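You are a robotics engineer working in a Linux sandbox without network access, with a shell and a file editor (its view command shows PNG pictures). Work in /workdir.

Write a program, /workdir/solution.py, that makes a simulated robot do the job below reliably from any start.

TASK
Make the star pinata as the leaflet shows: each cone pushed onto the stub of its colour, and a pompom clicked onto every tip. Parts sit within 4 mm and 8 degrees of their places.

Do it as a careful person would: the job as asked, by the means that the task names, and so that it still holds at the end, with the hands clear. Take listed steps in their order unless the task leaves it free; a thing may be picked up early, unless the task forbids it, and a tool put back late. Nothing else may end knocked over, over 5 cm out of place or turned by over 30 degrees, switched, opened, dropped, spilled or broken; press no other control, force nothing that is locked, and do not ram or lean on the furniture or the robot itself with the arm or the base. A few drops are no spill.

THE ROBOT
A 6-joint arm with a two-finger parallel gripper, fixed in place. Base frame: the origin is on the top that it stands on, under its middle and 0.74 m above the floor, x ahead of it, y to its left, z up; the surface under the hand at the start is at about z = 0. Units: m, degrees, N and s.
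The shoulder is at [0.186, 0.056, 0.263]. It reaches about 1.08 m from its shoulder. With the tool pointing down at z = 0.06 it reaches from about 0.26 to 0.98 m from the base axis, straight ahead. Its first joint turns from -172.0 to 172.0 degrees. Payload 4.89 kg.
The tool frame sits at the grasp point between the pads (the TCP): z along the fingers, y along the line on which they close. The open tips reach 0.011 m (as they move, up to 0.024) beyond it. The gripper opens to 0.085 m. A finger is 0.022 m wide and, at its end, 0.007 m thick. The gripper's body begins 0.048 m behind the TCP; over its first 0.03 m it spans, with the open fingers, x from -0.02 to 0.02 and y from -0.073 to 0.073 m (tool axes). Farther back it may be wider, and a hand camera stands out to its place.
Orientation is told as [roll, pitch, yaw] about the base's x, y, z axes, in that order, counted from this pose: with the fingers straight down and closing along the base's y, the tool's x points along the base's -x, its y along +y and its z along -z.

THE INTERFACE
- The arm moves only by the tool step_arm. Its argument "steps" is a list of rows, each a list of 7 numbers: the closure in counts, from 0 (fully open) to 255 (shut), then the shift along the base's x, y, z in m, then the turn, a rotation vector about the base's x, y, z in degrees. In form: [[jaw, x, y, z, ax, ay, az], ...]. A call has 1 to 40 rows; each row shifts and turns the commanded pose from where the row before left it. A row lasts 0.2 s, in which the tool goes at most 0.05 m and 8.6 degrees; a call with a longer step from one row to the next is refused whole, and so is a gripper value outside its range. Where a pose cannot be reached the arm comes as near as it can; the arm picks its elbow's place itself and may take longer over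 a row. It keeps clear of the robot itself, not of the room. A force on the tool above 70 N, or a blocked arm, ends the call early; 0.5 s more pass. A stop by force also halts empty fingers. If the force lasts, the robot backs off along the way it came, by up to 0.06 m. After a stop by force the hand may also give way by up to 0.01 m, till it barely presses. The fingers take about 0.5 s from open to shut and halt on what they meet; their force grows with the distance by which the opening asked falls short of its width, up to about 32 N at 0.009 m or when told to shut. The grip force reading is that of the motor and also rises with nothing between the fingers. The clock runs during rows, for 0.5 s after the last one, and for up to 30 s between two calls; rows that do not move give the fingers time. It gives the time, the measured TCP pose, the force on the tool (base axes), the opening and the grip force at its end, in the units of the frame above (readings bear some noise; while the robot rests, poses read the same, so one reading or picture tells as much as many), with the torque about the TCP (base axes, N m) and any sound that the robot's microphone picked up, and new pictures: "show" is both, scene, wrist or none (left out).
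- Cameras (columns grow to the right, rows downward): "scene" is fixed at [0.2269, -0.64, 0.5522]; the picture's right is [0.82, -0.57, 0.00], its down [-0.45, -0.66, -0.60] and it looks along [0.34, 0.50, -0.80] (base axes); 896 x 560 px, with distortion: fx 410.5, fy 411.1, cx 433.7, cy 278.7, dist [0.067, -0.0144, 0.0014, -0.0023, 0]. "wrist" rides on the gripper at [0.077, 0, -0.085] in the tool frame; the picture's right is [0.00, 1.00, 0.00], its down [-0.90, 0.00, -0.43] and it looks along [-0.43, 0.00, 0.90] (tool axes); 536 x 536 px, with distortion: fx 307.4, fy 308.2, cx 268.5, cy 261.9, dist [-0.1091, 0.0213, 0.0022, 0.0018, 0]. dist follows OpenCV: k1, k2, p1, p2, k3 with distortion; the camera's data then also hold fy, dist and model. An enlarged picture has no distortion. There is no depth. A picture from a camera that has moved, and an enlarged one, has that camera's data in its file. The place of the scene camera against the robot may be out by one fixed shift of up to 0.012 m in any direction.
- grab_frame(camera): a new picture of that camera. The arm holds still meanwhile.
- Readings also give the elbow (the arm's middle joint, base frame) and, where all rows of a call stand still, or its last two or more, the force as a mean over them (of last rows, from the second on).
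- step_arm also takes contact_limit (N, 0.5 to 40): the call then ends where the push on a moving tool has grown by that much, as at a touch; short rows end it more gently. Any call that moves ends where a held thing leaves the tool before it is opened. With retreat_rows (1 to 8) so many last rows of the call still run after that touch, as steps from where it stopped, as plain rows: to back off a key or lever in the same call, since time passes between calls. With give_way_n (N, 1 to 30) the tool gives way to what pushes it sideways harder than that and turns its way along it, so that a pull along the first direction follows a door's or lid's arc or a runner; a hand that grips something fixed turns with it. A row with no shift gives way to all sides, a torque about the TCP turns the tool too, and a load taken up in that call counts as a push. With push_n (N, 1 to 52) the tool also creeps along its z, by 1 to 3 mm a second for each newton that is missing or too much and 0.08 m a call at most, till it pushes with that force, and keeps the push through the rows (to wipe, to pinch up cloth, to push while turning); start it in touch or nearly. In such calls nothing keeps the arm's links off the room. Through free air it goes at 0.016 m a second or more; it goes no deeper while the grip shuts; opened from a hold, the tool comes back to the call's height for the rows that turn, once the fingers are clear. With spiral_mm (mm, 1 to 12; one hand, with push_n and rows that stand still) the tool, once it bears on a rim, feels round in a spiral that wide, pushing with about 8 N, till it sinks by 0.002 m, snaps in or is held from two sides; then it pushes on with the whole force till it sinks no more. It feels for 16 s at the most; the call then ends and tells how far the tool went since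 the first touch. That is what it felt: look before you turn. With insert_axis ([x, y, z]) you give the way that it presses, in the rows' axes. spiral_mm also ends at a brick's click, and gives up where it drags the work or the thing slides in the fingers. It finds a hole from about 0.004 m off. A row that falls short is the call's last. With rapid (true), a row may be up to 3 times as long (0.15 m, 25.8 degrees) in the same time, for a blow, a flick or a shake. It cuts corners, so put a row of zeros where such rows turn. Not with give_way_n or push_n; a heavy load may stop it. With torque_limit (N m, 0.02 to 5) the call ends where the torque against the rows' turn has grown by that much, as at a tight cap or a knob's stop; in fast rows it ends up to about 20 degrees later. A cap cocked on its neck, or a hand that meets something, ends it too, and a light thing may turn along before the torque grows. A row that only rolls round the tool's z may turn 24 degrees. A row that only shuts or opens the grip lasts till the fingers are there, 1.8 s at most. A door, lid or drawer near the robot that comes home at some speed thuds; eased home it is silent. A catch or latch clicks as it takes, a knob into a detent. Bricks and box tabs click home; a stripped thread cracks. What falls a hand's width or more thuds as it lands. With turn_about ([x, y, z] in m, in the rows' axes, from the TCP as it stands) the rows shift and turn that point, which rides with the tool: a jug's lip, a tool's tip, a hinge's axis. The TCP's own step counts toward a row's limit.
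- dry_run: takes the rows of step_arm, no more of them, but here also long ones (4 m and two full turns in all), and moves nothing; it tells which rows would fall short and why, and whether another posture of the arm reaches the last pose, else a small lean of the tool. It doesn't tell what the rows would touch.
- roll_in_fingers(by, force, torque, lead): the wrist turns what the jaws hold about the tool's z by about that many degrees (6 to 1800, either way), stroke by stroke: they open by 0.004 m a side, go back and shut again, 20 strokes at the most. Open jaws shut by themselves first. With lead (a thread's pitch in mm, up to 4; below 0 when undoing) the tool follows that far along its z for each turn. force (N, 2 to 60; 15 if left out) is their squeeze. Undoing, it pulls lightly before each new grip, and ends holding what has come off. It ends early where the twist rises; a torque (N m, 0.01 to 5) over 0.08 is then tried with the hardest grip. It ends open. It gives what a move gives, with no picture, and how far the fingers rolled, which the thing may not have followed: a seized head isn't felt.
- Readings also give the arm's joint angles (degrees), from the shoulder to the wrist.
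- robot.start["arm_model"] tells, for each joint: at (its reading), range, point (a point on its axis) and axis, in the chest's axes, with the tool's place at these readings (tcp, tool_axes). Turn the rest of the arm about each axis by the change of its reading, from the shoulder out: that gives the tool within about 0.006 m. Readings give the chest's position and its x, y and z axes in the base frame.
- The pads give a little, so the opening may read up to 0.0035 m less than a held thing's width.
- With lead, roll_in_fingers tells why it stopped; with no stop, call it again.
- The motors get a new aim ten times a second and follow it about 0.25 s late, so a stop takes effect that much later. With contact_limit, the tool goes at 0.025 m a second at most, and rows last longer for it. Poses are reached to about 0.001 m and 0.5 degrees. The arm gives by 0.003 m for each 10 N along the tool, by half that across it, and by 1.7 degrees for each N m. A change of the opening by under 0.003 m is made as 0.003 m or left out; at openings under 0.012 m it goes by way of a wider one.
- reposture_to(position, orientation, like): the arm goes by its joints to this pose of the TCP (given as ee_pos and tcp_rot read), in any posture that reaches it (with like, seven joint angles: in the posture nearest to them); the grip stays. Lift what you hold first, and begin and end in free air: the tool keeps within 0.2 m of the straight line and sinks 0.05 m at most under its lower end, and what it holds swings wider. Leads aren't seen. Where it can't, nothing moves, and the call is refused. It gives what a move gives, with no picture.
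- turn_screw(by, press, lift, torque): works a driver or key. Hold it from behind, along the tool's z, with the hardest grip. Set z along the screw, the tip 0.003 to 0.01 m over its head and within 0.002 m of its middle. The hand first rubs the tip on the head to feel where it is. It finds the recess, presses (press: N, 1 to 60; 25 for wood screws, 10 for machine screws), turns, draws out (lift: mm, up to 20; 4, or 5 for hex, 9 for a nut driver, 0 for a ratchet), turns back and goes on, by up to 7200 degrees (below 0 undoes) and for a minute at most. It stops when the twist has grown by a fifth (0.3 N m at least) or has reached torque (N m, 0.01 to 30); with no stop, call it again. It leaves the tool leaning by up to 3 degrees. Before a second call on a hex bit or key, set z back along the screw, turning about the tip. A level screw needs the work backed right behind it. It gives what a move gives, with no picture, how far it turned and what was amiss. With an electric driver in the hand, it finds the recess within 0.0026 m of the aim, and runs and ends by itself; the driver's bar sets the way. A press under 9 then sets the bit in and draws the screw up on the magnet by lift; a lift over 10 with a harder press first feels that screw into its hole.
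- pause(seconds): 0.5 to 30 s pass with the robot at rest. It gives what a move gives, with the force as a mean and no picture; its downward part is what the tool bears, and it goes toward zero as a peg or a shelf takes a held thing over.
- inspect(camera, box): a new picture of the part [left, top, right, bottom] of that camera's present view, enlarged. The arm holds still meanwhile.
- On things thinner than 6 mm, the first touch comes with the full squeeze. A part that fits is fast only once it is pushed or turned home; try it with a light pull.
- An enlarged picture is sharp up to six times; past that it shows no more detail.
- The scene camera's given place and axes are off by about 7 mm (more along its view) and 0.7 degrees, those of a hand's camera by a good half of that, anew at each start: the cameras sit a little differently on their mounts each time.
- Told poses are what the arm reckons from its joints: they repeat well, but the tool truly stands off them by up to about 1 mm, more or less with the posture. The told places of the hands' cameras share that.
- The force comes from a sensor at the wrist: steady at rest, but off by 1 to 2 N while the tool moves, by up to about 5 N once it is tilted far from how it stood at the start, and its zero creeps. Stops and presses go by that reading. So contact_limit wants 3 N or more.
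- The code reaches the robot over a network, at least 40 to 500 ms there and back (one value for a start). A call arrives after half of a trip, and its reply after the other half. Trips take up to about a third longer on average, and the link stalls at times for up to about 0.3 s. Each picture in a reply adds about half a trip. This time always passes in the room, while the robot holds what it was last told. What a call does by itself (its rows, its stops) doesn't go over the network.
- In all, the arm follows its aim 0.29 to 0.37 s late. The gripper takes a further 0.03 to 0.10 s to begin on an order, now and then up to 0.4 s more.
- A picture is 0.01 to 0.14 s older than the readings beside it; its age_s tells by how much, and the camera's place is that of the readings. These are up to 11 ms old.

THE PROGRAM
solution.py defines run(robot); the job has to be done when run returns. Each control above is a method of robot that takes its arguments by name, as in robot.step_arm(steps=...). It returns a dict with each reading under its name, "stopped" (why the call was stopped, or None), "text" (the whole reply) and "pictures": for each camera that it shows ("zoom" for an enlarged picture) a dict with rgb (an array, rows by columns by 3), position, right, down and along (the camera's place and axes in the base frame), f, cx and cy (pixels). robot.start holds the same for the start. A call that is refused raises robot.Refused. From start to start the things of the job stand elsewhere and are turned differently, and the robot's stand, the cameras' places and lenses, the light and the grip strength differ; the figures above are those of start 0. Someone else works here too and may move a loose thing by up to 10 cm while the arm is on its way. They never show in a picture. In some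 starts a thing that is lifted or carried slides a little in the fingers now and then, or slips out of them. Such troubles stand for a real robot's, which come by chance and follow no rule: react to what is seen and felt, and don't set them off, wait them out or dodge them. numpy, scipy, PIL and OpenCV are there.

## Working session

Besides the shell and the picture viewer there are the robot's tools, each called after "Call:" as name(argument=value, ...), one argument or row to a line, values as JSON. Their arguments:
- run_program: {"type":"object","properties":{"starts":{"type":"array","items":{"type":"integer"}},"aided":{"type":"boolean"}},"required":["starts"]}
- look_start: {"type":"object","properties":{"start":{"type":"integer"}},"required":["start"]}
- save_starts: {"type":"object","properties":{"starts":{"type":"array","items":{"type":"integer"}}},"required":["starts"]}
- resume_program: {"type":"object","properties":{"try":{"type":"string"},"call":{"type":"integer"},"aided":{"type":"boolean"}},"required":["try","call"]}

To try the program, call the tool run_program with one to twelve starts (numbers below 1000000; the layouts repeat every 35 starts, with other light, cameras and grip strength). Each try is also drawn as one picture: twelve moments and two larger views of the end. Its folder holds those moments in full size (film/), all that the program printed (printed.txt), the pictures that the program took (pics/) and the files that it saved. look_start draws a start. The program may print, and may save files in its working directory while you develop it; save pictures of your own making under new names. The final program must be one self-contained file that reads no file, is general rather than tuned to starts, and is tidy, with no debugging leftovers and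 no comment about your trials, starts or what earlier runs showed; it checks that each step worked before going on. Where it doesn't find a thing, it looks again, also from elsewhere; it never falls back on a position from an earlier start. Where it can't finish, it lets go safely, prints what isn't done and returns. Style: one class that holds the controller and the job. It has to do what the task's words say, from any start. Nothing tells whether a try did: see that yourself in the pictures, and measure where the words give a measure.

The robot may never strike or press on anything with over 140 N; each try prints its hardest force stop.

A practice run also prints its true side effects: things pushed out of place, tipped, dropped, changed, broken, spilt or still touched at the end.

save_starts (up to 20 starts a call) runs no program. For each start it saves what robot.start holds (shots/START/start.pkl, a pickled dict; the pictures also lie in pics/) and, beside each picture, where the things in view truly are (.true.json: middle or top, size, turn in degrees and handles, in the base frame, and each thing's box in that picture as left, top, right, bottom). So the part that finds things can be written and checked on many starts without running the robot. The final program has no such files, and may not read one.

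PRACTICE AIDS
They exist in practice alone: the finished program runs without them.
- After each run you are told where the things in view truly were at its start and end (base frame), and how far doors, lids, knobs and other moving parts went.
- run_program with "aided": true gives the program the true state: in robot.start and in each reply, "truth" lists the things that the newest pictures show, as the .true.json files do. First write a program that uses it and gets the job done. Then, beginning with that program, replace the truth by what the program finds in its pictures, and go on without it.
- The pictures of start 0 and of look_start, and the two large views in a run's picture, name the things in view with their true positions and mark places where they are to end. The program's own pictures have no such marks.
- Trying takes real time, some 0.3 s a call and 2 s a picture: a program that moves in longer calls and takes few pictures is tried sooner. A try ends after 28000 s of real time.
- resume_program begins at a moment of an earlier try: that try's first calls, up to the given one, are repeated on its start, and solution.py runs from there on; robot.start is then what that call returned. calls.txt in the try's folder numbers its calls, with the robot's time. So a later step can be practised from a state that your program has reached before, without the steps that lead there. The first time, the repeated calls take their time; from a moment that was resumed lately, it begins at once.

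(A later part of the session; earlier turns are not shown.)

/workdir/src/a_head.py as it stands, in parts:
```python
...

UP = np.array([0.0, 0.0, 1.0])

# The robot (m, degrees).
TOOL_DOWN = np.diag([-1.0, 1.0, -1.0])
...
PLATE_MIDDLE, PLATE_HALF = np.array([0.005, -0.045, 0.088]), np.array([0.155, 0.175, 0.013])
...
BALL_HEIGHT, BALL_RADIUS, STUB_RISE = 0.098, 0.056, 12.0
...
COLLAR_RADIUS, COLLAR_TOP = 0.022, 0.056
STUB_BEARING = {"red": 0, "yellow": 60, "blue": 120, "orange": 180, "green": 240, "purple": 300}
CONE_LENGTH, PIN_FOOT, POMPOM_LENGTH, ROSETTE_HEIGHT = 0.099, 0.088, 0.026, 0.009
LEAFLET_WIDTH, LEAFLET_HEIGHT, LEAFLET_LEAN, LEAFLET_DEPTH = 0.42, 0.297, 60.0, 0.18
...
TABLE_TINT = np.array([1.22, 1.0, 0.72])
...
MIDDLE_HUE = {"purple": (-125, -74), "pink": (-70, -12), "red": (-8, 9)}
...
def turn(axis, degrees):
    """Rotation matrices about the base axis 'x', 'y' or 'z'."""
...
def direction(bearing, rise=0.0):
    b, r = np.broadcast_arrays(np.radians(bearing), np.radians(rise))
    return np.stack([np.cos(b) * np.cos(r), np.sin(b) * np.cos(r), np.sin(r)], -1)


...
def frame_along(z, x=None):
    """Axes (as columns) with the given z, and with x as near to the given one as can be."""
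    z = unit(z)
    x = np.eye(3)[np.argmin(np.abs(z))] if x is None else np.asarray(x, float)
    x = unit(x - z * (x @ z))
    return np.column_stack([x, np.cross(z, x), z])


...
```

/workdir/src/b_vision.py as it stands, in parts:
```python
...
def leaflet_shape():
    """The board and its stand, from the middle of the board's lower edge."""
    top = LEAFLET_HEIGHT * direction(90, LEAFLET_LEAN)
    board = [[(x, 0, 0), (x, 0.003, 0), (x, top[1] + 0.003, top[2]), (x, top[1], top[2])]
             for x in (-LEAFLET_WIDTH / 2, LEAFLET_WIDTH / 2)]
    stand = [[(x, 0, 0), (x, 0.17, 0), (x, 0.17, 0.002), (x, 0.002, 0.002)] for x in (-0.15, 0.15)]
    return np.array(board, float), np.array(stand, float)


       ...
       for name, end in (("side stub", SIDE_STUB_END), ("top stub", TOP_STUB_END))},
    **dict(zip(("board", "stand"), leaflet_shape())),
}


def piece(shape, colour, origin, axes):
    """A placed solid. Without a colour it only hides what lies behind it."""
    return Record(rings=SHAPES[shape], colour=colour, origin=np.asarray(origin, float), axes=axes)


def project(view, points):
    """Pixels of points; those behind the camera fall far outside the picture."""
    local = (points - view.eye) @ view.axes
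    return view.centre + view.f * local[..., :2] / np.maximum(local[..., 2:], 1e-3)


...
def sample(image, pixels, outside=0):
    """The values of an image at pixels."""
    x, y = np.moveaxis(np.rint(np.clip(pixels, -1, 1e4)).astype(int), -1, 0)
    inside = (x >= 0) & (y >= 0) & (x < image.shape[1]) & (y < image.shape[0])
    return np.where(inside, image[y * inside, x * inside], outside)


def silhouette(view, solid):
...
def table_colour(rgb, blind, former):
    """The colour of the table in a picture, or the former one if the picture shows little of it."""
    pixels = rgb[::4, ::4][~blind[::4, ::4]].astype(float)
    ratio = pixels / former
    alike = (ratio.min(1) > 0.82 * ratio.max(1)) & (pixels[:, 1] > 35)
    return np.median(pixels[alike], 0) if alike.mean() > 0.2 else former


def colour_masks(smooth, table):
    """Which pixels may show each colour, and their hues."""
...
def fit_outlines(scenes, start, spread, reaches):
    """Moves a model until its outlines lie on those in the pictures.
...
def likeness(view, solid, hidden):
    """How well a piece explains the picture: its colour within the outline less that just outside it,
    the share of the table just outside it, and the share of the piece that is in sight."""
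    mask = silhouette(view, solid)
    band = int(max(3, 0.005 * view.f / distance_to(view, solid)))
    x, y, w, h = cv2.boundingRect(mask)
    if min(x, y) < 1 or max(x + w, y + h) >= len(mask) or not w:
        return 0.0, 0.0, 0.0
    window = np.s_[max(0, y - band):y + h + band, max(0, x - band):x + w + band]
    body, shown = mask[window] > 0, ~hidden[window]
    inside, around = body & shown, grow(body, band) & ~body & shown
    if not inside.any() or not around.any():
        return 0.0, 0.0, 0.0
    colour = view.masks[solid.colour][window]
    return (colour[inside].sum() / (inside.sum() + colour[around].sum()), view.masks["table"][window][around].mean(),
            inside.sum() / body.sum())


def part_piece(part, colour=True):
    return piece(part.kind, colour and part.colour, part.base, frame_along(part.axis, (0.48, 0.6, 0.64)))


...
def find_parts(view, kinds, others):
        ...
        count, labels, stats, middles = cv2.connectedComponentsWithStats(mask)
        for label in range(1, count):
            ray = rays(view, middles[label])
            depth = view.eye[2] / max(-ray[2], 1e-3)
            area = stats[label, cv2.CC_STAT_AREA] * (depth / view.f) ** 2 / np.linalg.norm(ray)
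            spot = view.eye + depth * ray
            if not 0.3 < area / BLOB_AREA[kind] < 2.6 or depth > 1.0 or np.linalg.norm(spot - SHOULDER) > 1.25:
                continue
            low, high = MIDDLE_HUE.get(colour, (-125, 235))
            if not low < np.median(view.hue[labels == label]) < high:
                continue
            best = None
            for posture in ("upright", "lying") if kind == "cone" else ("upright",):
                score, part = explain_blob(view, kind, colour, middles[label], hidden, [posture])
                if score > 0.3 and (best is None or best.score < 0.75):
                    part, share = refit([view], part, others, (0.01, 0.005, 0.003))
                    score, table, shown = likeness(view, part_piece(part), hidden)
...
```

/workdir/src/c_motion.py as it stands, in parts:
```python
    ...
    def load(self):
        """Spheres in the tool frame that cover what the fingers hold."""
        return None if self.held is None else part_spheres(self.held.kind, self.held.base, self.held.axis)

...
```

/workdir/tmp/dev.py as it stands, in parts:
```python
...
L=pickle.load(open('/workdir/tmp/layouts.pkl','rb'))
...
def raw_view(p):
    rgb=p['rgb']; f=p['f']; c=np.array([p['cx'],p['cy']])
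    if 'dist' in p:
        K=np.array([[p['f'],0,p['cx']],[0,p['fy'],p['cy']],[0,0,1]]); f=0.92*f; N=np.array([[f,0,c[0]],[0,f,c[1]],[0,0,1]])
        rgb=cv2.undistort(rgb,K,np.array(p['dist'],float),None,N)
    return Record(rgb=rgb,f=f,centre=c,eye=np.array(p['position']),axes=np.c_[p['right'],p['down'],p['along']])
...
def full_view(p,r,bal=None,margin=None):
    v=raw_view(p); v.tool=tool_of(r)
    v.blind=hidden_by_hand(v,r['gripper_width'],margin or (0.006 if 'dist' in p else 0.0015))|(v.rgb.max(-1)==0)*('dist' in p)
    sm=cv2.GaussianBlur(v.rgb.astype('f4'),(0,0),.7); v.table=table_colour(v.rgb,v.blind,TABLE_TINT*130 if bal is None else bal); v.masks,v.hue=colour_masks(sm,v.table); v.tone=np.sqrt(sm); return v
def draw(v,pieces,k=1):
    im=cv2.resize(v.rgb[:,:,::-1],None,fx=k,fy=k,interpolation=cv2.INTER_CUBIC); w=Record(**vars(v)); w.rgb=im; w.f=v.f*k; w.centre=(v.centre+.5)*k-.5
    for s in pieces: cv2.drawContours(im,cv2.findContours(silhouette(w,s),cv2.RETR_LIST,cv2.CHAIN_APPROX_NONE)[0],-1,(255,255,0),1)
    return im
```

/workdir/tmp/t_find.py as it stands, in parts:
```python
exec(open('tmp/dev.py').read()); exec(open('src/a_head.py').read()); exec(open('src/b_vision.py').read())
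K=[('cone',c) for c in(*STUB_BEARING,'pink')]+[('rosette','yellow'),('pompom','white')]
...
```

```bash
cd /workdir
python - <<'E'
s=open('src/b_vision.py').read()
s=s.replace('''            low, high = MIDDLE_HUE''','''            x, y, w, h = stats[label, :4]
            if min(x, y) < 2 or max(x + w, y + h) > len(mask) - 2:
                continue
            low, high = MIDDLE_HUE''')
s=s.replace('''    **dict(zip(("board", "stand"), leaflet_shape())),
''','''    **dict(zip(("board", "stand"), leaflet_shape())),
    "plate": PLATE_HALF * np.array([[(-1, -1, z), (1, -1, z), (1, 1, z), (-1, 1, z)] for z in (-1, 1)]),
''')
s=s.replace('''    board = [[(x, 0, 0), (x, 0.003, 0), (x, top[1] + 0.003, top[2]), (x, top[1], top[2])]
             for x in (-LEAFLET_WIDTH / 2, LEAFLET_WIDTH / 2)]
    stand = [[(x, 0, 0), (x, 0.17, 0), (x, 0.17, 0.002), (x, 0.002, 0.002)] for x in (-0.15, 0.15)]
    return np.array(board, float), np.array(stand, float)
''','''    board = [[(x, 0, 0) + t * top for t in np.linspace(0, 1, 12)] for x in np.linspace(-1, 1, 12) * LEAFLET_WIDTH / 2]
    stand = [[(x, 0.01, 0), (x, LEAFLET_DEPTH, 0), 0.85 * top + (x, 0, 0)] for x in (-0.17, 0.17)]
    return np.array(board), np.array(stand)
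''')
s+='''

def star_part(ball, kind, colour, sagging=True):
    """Where a part sits on the ball. The side cones sag a little on their stubs."""
    if colour == "pink":
        axis = UP
        base = (COLLAR_TOP + (kind != "rosette") * ROSETTE_HEIGHT) * UP
    else:
        axis = direction(ball.bearing + STUB_BEARING[colour], STUB_RISE - sagging * CONE_SAG)
        base = (COLLAR_TOP + sagging * 0.0015) * direction(ball.bearing + STUB_BEARING[colour], STUB_RISE)
    return Record(kind=kind, colour={"rosette": "yellow", "pompom": "white"}.get(kind, colour), stub=colour,
                  base=ball.centre + base + (kind == "pompom") * PIN_FOOT * axis, axis=axis)


def stub_piece(ball, colour):
    axis = star_part(ball, "cone", colour, sagging=False).axis
    return piece("top stub" if colour == "pink" else "side stub", colour, ball.centre, frame_along(axis, SLANT))


def ball_pieces(ball, fitted):
    """The ball with the parts that are on it."""
    return ([piece(shape, None, ball.centre, np.eye(3)) for shape in ("sphere", "foot")]
            + [stub_piece(ball, colour) for colour in STUBS if ("cone", colour) not in fitted]
            + [part_piece(star_part(ball, *entry)) for entry in sorted(fitted)])


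def plain(pieces):
    """The same pieces as things that only hide others."""
    return [Record(rings=solid.rings, colour=None, origin=solid.origin, axes=solid.axes) for solid in pieces]


def ball_at(x):
    return Record(centre=np.array([x[0], x[1], BALL_HEIGHT]), bearing=x[2])


def refit_ball(views, ball, fitted, others, reaches):
    x, share = fit_outlines(lambda x: [(view, ball_pieces(ball_at(x), fitted) + others) for view in views],
                            [*ball.centre[:2], ball.bearing], [0.02, 0.02, 15.0], reaches)
    return ball_at(x), share


def find_ball(view, fitted, others):
    """The ball, if a picture shows at least four of its stubs or of the cones on them."""
    spots = np.mgrid[-0.5:0.5:0.01, -0.5:0.5:0.01].reshape(2, -1).T
    sight = view.axes[:, 2] / max(-view.axes[2, 2], 0.5)
    spots += (view.eye + (view.eye[2] - BALL_HEIGHT) * sight)[:2]
    centres = np.column_stack([spots, np.full(len(spots), BALL_HEIGHT)])
    blur = 0.006 * view.f / max(view.eye[2] - BALL_HEIGHT, 0.15)
    soft = {colour: cv2.GaussianBlur((view.masks[colour] & ~view.blind).astype(np.float32), (0, 0), blur)
            for colour in STUBS}
    bearings = np.arange(0, 360, 10)
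    around = project(view, centres + 0.069 * direction(bearings, STUB_RISE)[:, None])
    score = sample(soft["pink"], project(view, centres + 0.077 * UP)) + sum(
        np.roll(sample(soft[colour], around), -offset // 10, 0) for colour, offset in STUB_BEARING.items())
    k, spot = np.unravel_index(np.argmax(score), score.shape)
    if score[k, spot] < 2.8:
        return None
    ball, share = refit_ball([view], ball_at([*spots[spot], bearings[k]]), fitted, others, (0.012, 0.006, 0.003, 0.003))
    ball.share, ball.score = share, score[k, spot]
    return ball if share > 0.4 else None


def leaflet_pieces(leaflet):
    axes = turn("z", leaflet.bearing)
    return [piece("board", "paper", leaflet.foot, axes), piece("stand", None, leaflet.foot, axes)]


def find_leaflet(views, others):
    """The leaflet: the place where most pictures show paper on its board and none just beside it."""
    cell, shares = 0.02, (0.1, 0.35, 0.6, 0.85, 1.15)
    grid = np.stack(np.meshgrid(*[np.arange(-1.3, 1.3, cell)] * 2, [0.0]), -1)[:, :, 0]
    slope = LEAFLET_HEIGHT * direction(90, LEAFLET_LEAN)
    votes = np.zeros((len(shares), len(views), *grid.shape[:2]), np.float32)
    for k, view in enumerate(views):
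        hidden = view.blind | np.any([silhouette(view, solid) for solid in others], 0)
        paper = cv2.morphologyEx((view.masks["white"] & ~hidden).astype(np.uint8), cv2.MORPH_CLOSE, np.ones((13, 13)))
        view.masks["paper"] = cv2.morphologyEx(paper, cv2.MORPH_OPEN, np.ones((5, 5))) > 0
        vote = np.where(hidden, 0, 2.0 * view.masks["paper"] - 1)
        votes[:, k] = [sample(vote, project(view, grid + share * slope[2] * UP)) for share in shares]
    evidence = votes.sum(1) / np.sqrt(np.maximum(np.abs(votes).sum(1), 1))
    best = (0.0, None)
    for bearing in np.arange(0, 360, 6):
        total = 0
        for level, share in zip(evidence, shares):
            kernel = np.zeros((41, 41), np.float32)
            for across in np.linspace(-0.26, 0.26, 14):
                x, y, _ = np.rint(turn("z", bearing) @ (share * slope + (across, 0, 0)) / cell).astype(int)
                kernel[20 + y, 20 + x] += 1.0 if share < 1 and abs(across) < LEAFLET_WIDTH / 2 else -0.5
            total = total + cv2.filter2D(level, -1, kernel, borderType=cv2.BORDER_CONSTANT)
        if total.max() > best[0]:
            best = (total.max(), [*grid.reshape(-1, 3)[total.argmax(), :2], bearing])
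    if best[0] < 30:
        return None

    def placed(x):
        return Record(foot=np.array([x[0], x[1], 0.0]), bearing=x[2])

    x, share = fit_outlines(lambda x: [(view, leaflet_pieces(placed(x))[:1] + others) for view in views],
                            best[1], [0.05, 0.05, 15.0], (0.04, 0.02, 0.012, 0.012))
    found = placed(x)
    found.share, found.score = share, best[0]
    return found
'''
s=s.replace("(0.48, 0.6, 0.64)","SLANT")
s=s.replace('''    if min(x, y) < 1 or max(x + w, y + h) >= len(mask) or not w:''','''    if min(x, y) < 1 or x + w >= mask.shape[1] or y + h >= mask.shape[0] or not w:''')
open('src/b_vision.py','w').write(s)
s=open('src/a_head.py').read()
s=s.replace('''UP = np.array([0.0, 0.0, 1.0])
''','''UP = np.array([0.0, 0.0, 1.0])
SLANT = np.array([0.48, 0.6, 0.64])  # a direction along which no part ever points
''')
s=s.replace('''CONE_LENGTH, PIN_FOOT''','''STUBS = (*STUB_BEARING, "pink")
CONE_SAG = 4.3
CONE_LENGTH, PIN_FOOT''')
open('src/a_head.py','w').write(s)
E
cat > tmp/t.py <<'E'
exec(open('tmp/dev.py').read()); exec(open('src/a_head.py').read()); exec(open('src/b_vision.py').read())
PL=[piece('plate',None,PLATE_MIDDLE,np.eye(3))]
for st in(22,17,30,8,15):
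  V=[]; out=[]
  for fn in sorted(glob.glob(f'runs/016_start{st}/[so]*.pkl')):
    p,r,_=pickle.load(open(fn,'rb')); v=full_view(p,r); V.append(v); t0=time.time(); b=find_ball(v,set(),PL); t=L[st][0]
    out.append('%s %.1f %.2f/%.1f'%((1000*(b.centre-t['centre'])[:2]).round().astype(int),(b.bearing-t['yaw']+180)%360-180,b.share,b.score) if b else 'none')
  print(st,' | '.join(out),'%.2fs'%(time.time()-t0)); t0=time.time()
  O=PL+plain(ball_pieces(ball_at([*t['centre'][:2],t['yaw']]),set())); print('   ',find_leaflet(V,O),'%.1fs'%(time.time()-t0))
  print('      ',[(lambda l:l and (l.foot[:2].round(3).tolist(),round(float(l.bearing)),round(l.share,2),int(l.score)))(find_leaflet([v],O)) for v in V])
LF={}; ims=[]
for st in range(35):
    p=pickle.load(open(f'shots/{st}/start.pkl','rb'))['pictures']['scene']; v=raw_view(p); v.blind=v.rgb.max(-1)==0
    sm=cv2.GaussianBlur(v.rgb.astype('f4'),(0,0),.7); v.masks,v.hue=colour_masks(sm,table_colour(v.rgb,v.blind,TABLE_TINT*130)); v.tone=np.sqrt(sm); t=L[st][0]
    O=PL+plain(ball_pieces(ball_at([*t['centre'][:2],t['yaw']]),set())); l=find_leaflet([v],O); LF[st]=l
    ims.append(cv2.resize(draw(v,leaflet_pieces(l) if l else [],1),(280,175),interpolation=cv2.INTER_AREA)); 
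    if l: print(st,'%d(%.2f)'%(-1000*((t['centre']-l.foot)@turn('z',l.bearing))[1],l.share),end='; ')
pickle.dump(LF,open('tmp/leaflets.pkl','wb')); cv2.imwrite('tmp/a.png',np.vstack([np.hstack(ims[k:k+7]) for k in range(0,35,7)]))
E
python tmp/t.py
```

```text
22 [-2  1] 0.0 0.53/5.1 | [3 8] -0.2 0.62/5.2 | [-2  2] 0.4 0.49/5.1 | [-2  1] 0.3 0.56/5.3 | [-2  1] 0.1 0.57/5.1 | [-2  2] 0.3 0.52/5.0 | [-2  1] -0.3 0.50/4.8 0.12s
    namespace(foot=array([-0.1213,  0.5819,  0.    ]), bearing=np.float64(269.99445105404584), share=0.2470288624787776, score=np.float32(107.25252)) 0.6s
       [None, None, ([-0.121, 0.583], 270, 0.49, 41), ([-0.125, 0.582], 270, 0.52, 43), ([-0.125, 0.582], 270, 0.55, 41), ([-0.13, 0.583], 270, 0.52, 41), None]
17 [-1  1] -0.4 0.74/5.9 | [0 1] -0.5 0.66/6.1 | none | none | [-2  3] 0.1 0.67/5.1 | none | [0 1] -0.7 0.48/4.9 0.11s
    namespace(foot=array([0.4119, 0.245 , 0.    ]), bearing=np.float64(46.51817315307678), share=0.5109375, score=np.float32(82.8506)) 0.5s
       [([0.311, 0.312], 248, 0.05, 39), ([0.322, 0.301], 243, 0.04, 41), None, ([0.265, 0.336], 249, 0.21, 36), ([0.41, 0.254], 45, 0.42, 48), None, None]
30 [ 1 -5] -0.2 0.67/5.2 | [ 0 -4] -0.3 0.75/4.5 | [ 2 -6] -0.3 0.60/5.2 | [-1 -4] 1.8 0.62/2.9 | [ 5 -3] 0.4 0.50/5.4 | none 0.05s
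    namespace(foot=array([ 0.5234, -0.1264,  0.    ]), bearing=np.float64(-1.3729992009492924), share=0.5693069306930693, score=np.float32(63.097073)) 0.5s
       [None, None, None, ([0.543, -0.063], 179, 0.47, 32), ([0.511, -0.112], -4, 0.22, 48), None]
8 [ 6 -3] -0.6 0.77/5.8 | [10  1] -1.0 0.79/3.4 | [6 6] -0.7 0.79/6.8 | [ 6 -4] 0.1 0.75/6.5 | [8 8] -0.6 0.81/3.2 | none | none 0.05s
    namespace(foot=array([ 0.4649, -0.0027,  0.    ]), bearing=np.float64(0.2541592455169187), share=0.41654357459379615, score=np.float32(70.86697)) 0.5s
       [None, None, ([0.47, 0.001], 1, 0.59, 52), None, None, None, ([0.461, 0.043], 348, 0.14, 45)]
15 [ 2 -3] -0.4 0.74/5.7 | [ 0 -3] -0.8 0.68/6.3 | none | none | none | [ 6 -2] -0.7 0.66/6.1 0.11s
    namespace(foot=array([ 0.051 , -0.5211,  0.    ]), bearing=np.float64(267.43635379329635), share=0.20023837902264602, score=np.float32(66.38457)) 0.5s
       [([0.043, -0.508], 239, 0.06, 33), ([-0.005, -0.541], 330, 0.25, 33), ([0.052, -0.557], 291, 0.22, 31), ([-0.057, -0.659], 334, 0.29, 39), None, None]
0 85(0.07); 1 -437(0.45); 2 -313(0.50); 3 314(0.42); 4 232(0.55); 5 257(0.47); 6 182(0.30); 7 250(0.66); 8 250(0.02); 9 228(0.33); 10 171(0.30); 11 199(0.59); 12 355(0.71); 13 197(0.34); 14 -389(0.18); 15 -332(0.32); 16 316(0.54); 17 239(0.33); 18 337(0.39); 19 249(0.29); 20 -323(0.06); 21 382(0.49); 22 298(0.41); 23 -486(0.07); 24 -655(0.39); 25 186(0.56); 26 307(0.62); 27 -103(0.11); 28 182(0.52); 29 248(0.50); 30 250(0.46); 31 167(0.30); 32 -619(0.30); 33 144(0.50); 34 338(0.32); 
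```

```bash
cd /workdir; ls; ls src tmp runs | head -100
```

```text
pics
runs
shots
solution.py
src
start0
tmp
runs:
003_start7
004_start7
005_start28
006_start28
007_start28
007_start8
008_start28
009_start28
010_start28
011_start28
012_start28
013_start28
014_start28
015_start28
016_start15
016_start17
016_start22
016_start30
016_start8
017_start22
018_start22
019_start22

src:
a_head.py
b_vision.py
c_motion.py
x_exp.py
y_exp.py

tmp:
a.png
b.png
base.py
dev.py
geo.py
h0.png
h1.png
h2.png
h3.png
h4.png
lay.py
layouts.pkl
leaflets.pkl
m0.png
m12.png
m18.png
m24.png
m30.png
m6.png
mk.py
mont.py
o0.png
o1.png
o2.png
o3.png
o4.png
o5.png
o6.png
o7.png
selfcol.pkl
t.py
t_find.py
```

```bash
cd /workdir; cat src/a_head.py
```

```text
"""Builds the star pinata in the order of its leaflet."""
from types import SimpleNamespace as Record

import cv2
import numpy as np
from scipy.spatial import cKDTree
from scipy.spatial.transform import Rotation

UP = np.array([0.0, 0.0, 1.0])
SLANT = np.array([0.48, 0.6, 0.64])  # a direction along which no part ever points

# The robot (m, degrees).
TOOL_DOWN = np.diag([-1.0, 1.0, -1.0])
SHOULDER = np.array([0.06, 0.0, 0.263])
UPPER_ARM, FOREARM, WRIST_SIDE, WRIST_LINK, HAND_LENGTH = 0.425, 0.392, 0.134, 0.1, 0.242
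JOINT_MIN = np.array([-166.0, -60.0, 12.0, -62.0, 22.0, -171.0])
JOINT_MAX = np.array([166.0, 108.0, 160.0, 269.0, 158.0, 171.0])
FULL_OPENING = 0.0853
CAMERA_PLACE = np.array([0.077, 0.0, -0.085])
CAMERA_TILT = 25.5
PLATE_MIDDLE, PLATE_HALF = np.array([0.005, -0.045, 0.088]), np.array([0.155, 0.175, 0.013])
POLE = np.array([-0.09, -0.17])

# The kit (m, degrees). Distances on the ball count from its centre.
BALL_HEIGHT, BALL_RADIUS, STUB_RISE = 0.098, 0.056, 12.0
STUB_RADIUS, STUB_CHAMFER, SIDE_STUB_END, TOP_STUB_END = 0.016, 0.0025, 0.076, 0.085
COLLAR_RADIUS, COLLAR_TOP = 0.022, 0.056
STUB_BEARING = {"red": 0, "yellow": 60, "blue": 120, "orange": 180, "green": 240, "purple": 300}
STUBS = (*STUB_BEARING, "pink")
CONE_SAG = 4.3
CONE_LENGTH, PIN_FOOT, POMPOM_LENGTH, ROSETTE_HEIGHT = 0.099, 0.088, 0.026, 0.009
LEAFLET_WIDTH, LEAFLET_HEIGHT, LEAFLET_LEAN, LEAFLET_DEPTH = 0.42, 0.297, 60.0, 0.18
RESTING = {"cone": (CONE_LENGTH, 0.0205, 12.7), "pompom": (POMPOM_LENGTH, 0.012, 0.0),
           "rosette": (ROSETTE_HEIGHT, 0.027, 0.0)}  # length, radius, dip of the axis when lying
BLOB_AREA = {"cone": 0.0018, "pompom": 0.0005, "rosette": 0.0015}

# Ranges of hue, saturation and brightness once a picture is divided by the table's colour. The foil cones
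# mirror the table, which in these terms pales them but keeps their hue.
TABLE_TINT = np.array([1.22, 1.0, 0.72])
COLOURS = {
    "purple": [((-122, -68), (0.24, 1), (0.1, 9))],
    "pink": [((-90, -62), (0.26, 0.54), (0.4, 9)), ((-62, -10), (0.26, 0.8), (0.35, 9))],
    "red": [((-18, 12), (0.3, 1), (0.15, 9))],
    "orange": [((17, 35), (0.34, 1), (0.2, 9))],
    "yellow": [((37, 85), (0.32, 1), (0.2, 9)), ((42, 180), (0.12, 0.45), (1.15, 9))],
    "green": [((90, 163), (0.3, 1), (0.12, 1.3))],
    "blue": [((206, 234), (0.42, 1), (0.12, 9))],
    "white": [((192, 232), (0.14, 0.45), (0.45, 9))],
    "table": [((-125, 235), (0, 0.17), (0.35, 1.6))],
}
MIDDLE_HUE = {"purple": (-125, -74), "pink": (-70, -12), "red": (-8, 9)}


def unit(v):
    v = np.asarray(v, float)
    return v / np.maximum(np.linalg.norm(v, axis=-1, keepdims=True), 1e-12)


def turn(axis, degrees):
    """Rotation matrices about the base axis 'x', 'y' or 'z'."""
    a = np.radians(np.asarray(degrees, float))
    i = "xyz".index(axis)
    j, k = (i + 1) % 3, (i + 2) % 3
    m = np.zeros(a.shape + (3, 3))
    m[..., i, i] = 1.0
    m[..., j, j] = m[..., k, k] = np.cos(a)
    m[..., k, j] = np.sin(a)
    m[..., j, k] = -np.sin(a)
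    return m


def direction(bearing, rise=0.0):
    b, r = np.broadcast_arrays(np.radians(bearing), np.radians(rise))
    return np.stack([np.cos(b) * np.cos(r), np.sin(b) * np.cos(r), np.sin(r)], -1)


def bearing_of(v):
    return float(np.degrees(np.arctan2(v[1], v[0])))


def angle_between(a, b):
    return float(np.degrees(np.arccos(np.clip(unit(a) @ unit(b), -1.0, 1.0))))


def frame_along(z, x=None):
    """Axes (as columns) with the given z, and with x as near to the given one as can be."""
    z = unit(z)
    x = np.eye(3)[np.argmin(np.abs(z))] if x is None else np.asarray(x, float)
    x = unit(x - z * (x @ z))
    return np.column_stack([x, np.cross(z, x), z])


def turn_between(start, end):
    """The rotation vector, in degrees, that takes one set of axes to another."""
    return Rotation.from_matrix(end @ start.T).as_rotvec(degrees=True)


def arm_frames(q):
    """Side axis, elbow, wrist, wrist link, TCP and tool axes for joint angles (..., 6)."""
    q = np.asarray(q, float)
    side = direction(q[..., 0] + 90)
    elbow = SHOULDER + UPPER_ARM * direction(q[..., 0], 90 - q[..., 1])
    wrist = elbow + FOREARM * direction(q[..., 0], 90 - q[..., 1] - q[..., 2])
    pitch = q[..., 1] + q[..., 2] - q[..., 3]
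    link = direction(q[..., 0], -pitch)
    axes = (turn("z", q[..., 0]) @ turn("y", pitch) @ turn("x", 90 - q[..., 4])
            @ turn("z", -q[..., 5]) @ TOOL_DOWN)
    tcp = wrist + WRIST_SIDE * side + WRIST_LINK * link + HAND_LENGTH * axes[..., 2]
    return side, elbow, wrist, link, tcp, axes


def joint_angles(tcp, axes):
    """Elbow-up joint angles (..., 6) for tool poses; NaN where the arm cannot take them."""
    w = tcp - HAND_LENGTH * axes[..., 2] - SHOULDER
    with np.errstate(invalid="ignore"):
        out = np.sqrt(w[..., 0] ** 2 + w[..., 1] ** 2 - WRIST_SIDE ** 2)
        q1 = np.degrees(np.arctan2(w[..., 1], w[..., 0]) - np.arctan2(WRIST_SIDE, out))
        m = turn("z", -q1) @ axes @ TOOL_DOWN
        pitch = np.arctan2(m[..., 0, 2], m[..., 2, 2])
        q5 = 90 + np.degrees(np.arcsin(np.clip(m[..., 1, 2], -1, 1)))
        q6 = -np.degrees(np.arctan2(m[..., 1, 0], m[..., 1, 1]))
        f, z = out - WRIST_LINK * np.cos(pitch), w[..., 2] + WRIST_LINK * np.sin(pitch)
        q3 = np.arccos((f * f + z * z - UPPER_ARM ** 2 - FOREARM ** 2) / (2 * UPPER_ARM * FOREARM))
        q2 = np.arctan2(f, z) - np.arctan2(FOREARM * np.sin(q3), UPPER_ARM + FOREARM * np.cos(q3))
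        q = np.stack([q1, *np.degrees([q2, q3, q2 + q3 - pitch]), q5, q6], -1)
        fine = ((q >= JOINT_MIN) & (q <= JOINT_MAX)).all(-1)
    return np.where(fine[..., None], q, np.nan)


def finger_reach(opening):
    """How far the finger tips stand beyond the TCP."""
    return np.sqrt(0.057 ** 2 - (opening / 2 - 0.006) ** 2) - 0.033


def hand_spheres(opening):
    """Spheres (x, y, z, radius) in the tool frame that cover the hand."""
    half, tip, k = opening / 2, finger_reach(opening), opening / FULL_OPENING
    spheres = [(0, 0, -0.14, 0.044), (0, 0, -0.115, 0.043), (0, 0, -0.067, 0.022),
               (-0.05, 0, -0.122, 0.019), (-0.05, 0, -0.099, 0.019),
               (0.088, 0, -0.097, 0.025), (0.058, 0, -0.118, 0.014)]
    for s in (-1, 1):
        knee = np.array([0, s * (0.055 + 0.012 * k), -0.064 - 0.019 * k, 0.014])
        heel = np.array([0, s * (half + 0.024), tip - 0.044, 0.014])
        spheres += [(0, s * 0.024, -0.086, 0.025), knee, (2 * knee + heel) / 3, (knee + 2 * heel) / 3, heel]
        for x in (-1, 1):
            spheres += [(x * 0.01, s * (half + 0.008), tip - 0.046, 0.0105),
                        (x * 0.01, s * (half / 2 + 0.011), tip / 2 - 0.06, 0.011)]
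            spheres += [(x * 0.005, s * (half + 0.006), tip - back, 0.0072) for back in (0.006, 0.017, 0.029)]
    return np.array(spheres, float)


def part_spheres(kind, base, axis):
    """Spheres (x, y, z, radius) that cover a loose part."""
    if kind == "rosette":
        ring = base + ROSETTE_HEIGHT / 2 * axis + 0.022 * direction(np.arange(0, 360, 30)) @ frame_along(axis).T
        return np.column_stack([ring, np.full(len(ring), 0.007)])
    chain = {"cone": [(0.016, 0.0225), (0.034, 0.018), (0.05, 0.0145), (0.064, 0.0115), (0.076, 0.009),
                      (0.086, 0.0065), (0.095, 0.005)],
             "pompom": [(0.013, 0.0145)]}[kind]
    return np.array([[*(base + h * axis), r] for h, r in chain])


def box_distance(points, half):
    d = np.abs(points) - half
    return np.linalg.norm(np.maximum(d, 0), axis=-1) + np.minimum(d.max(-1), 0)
```

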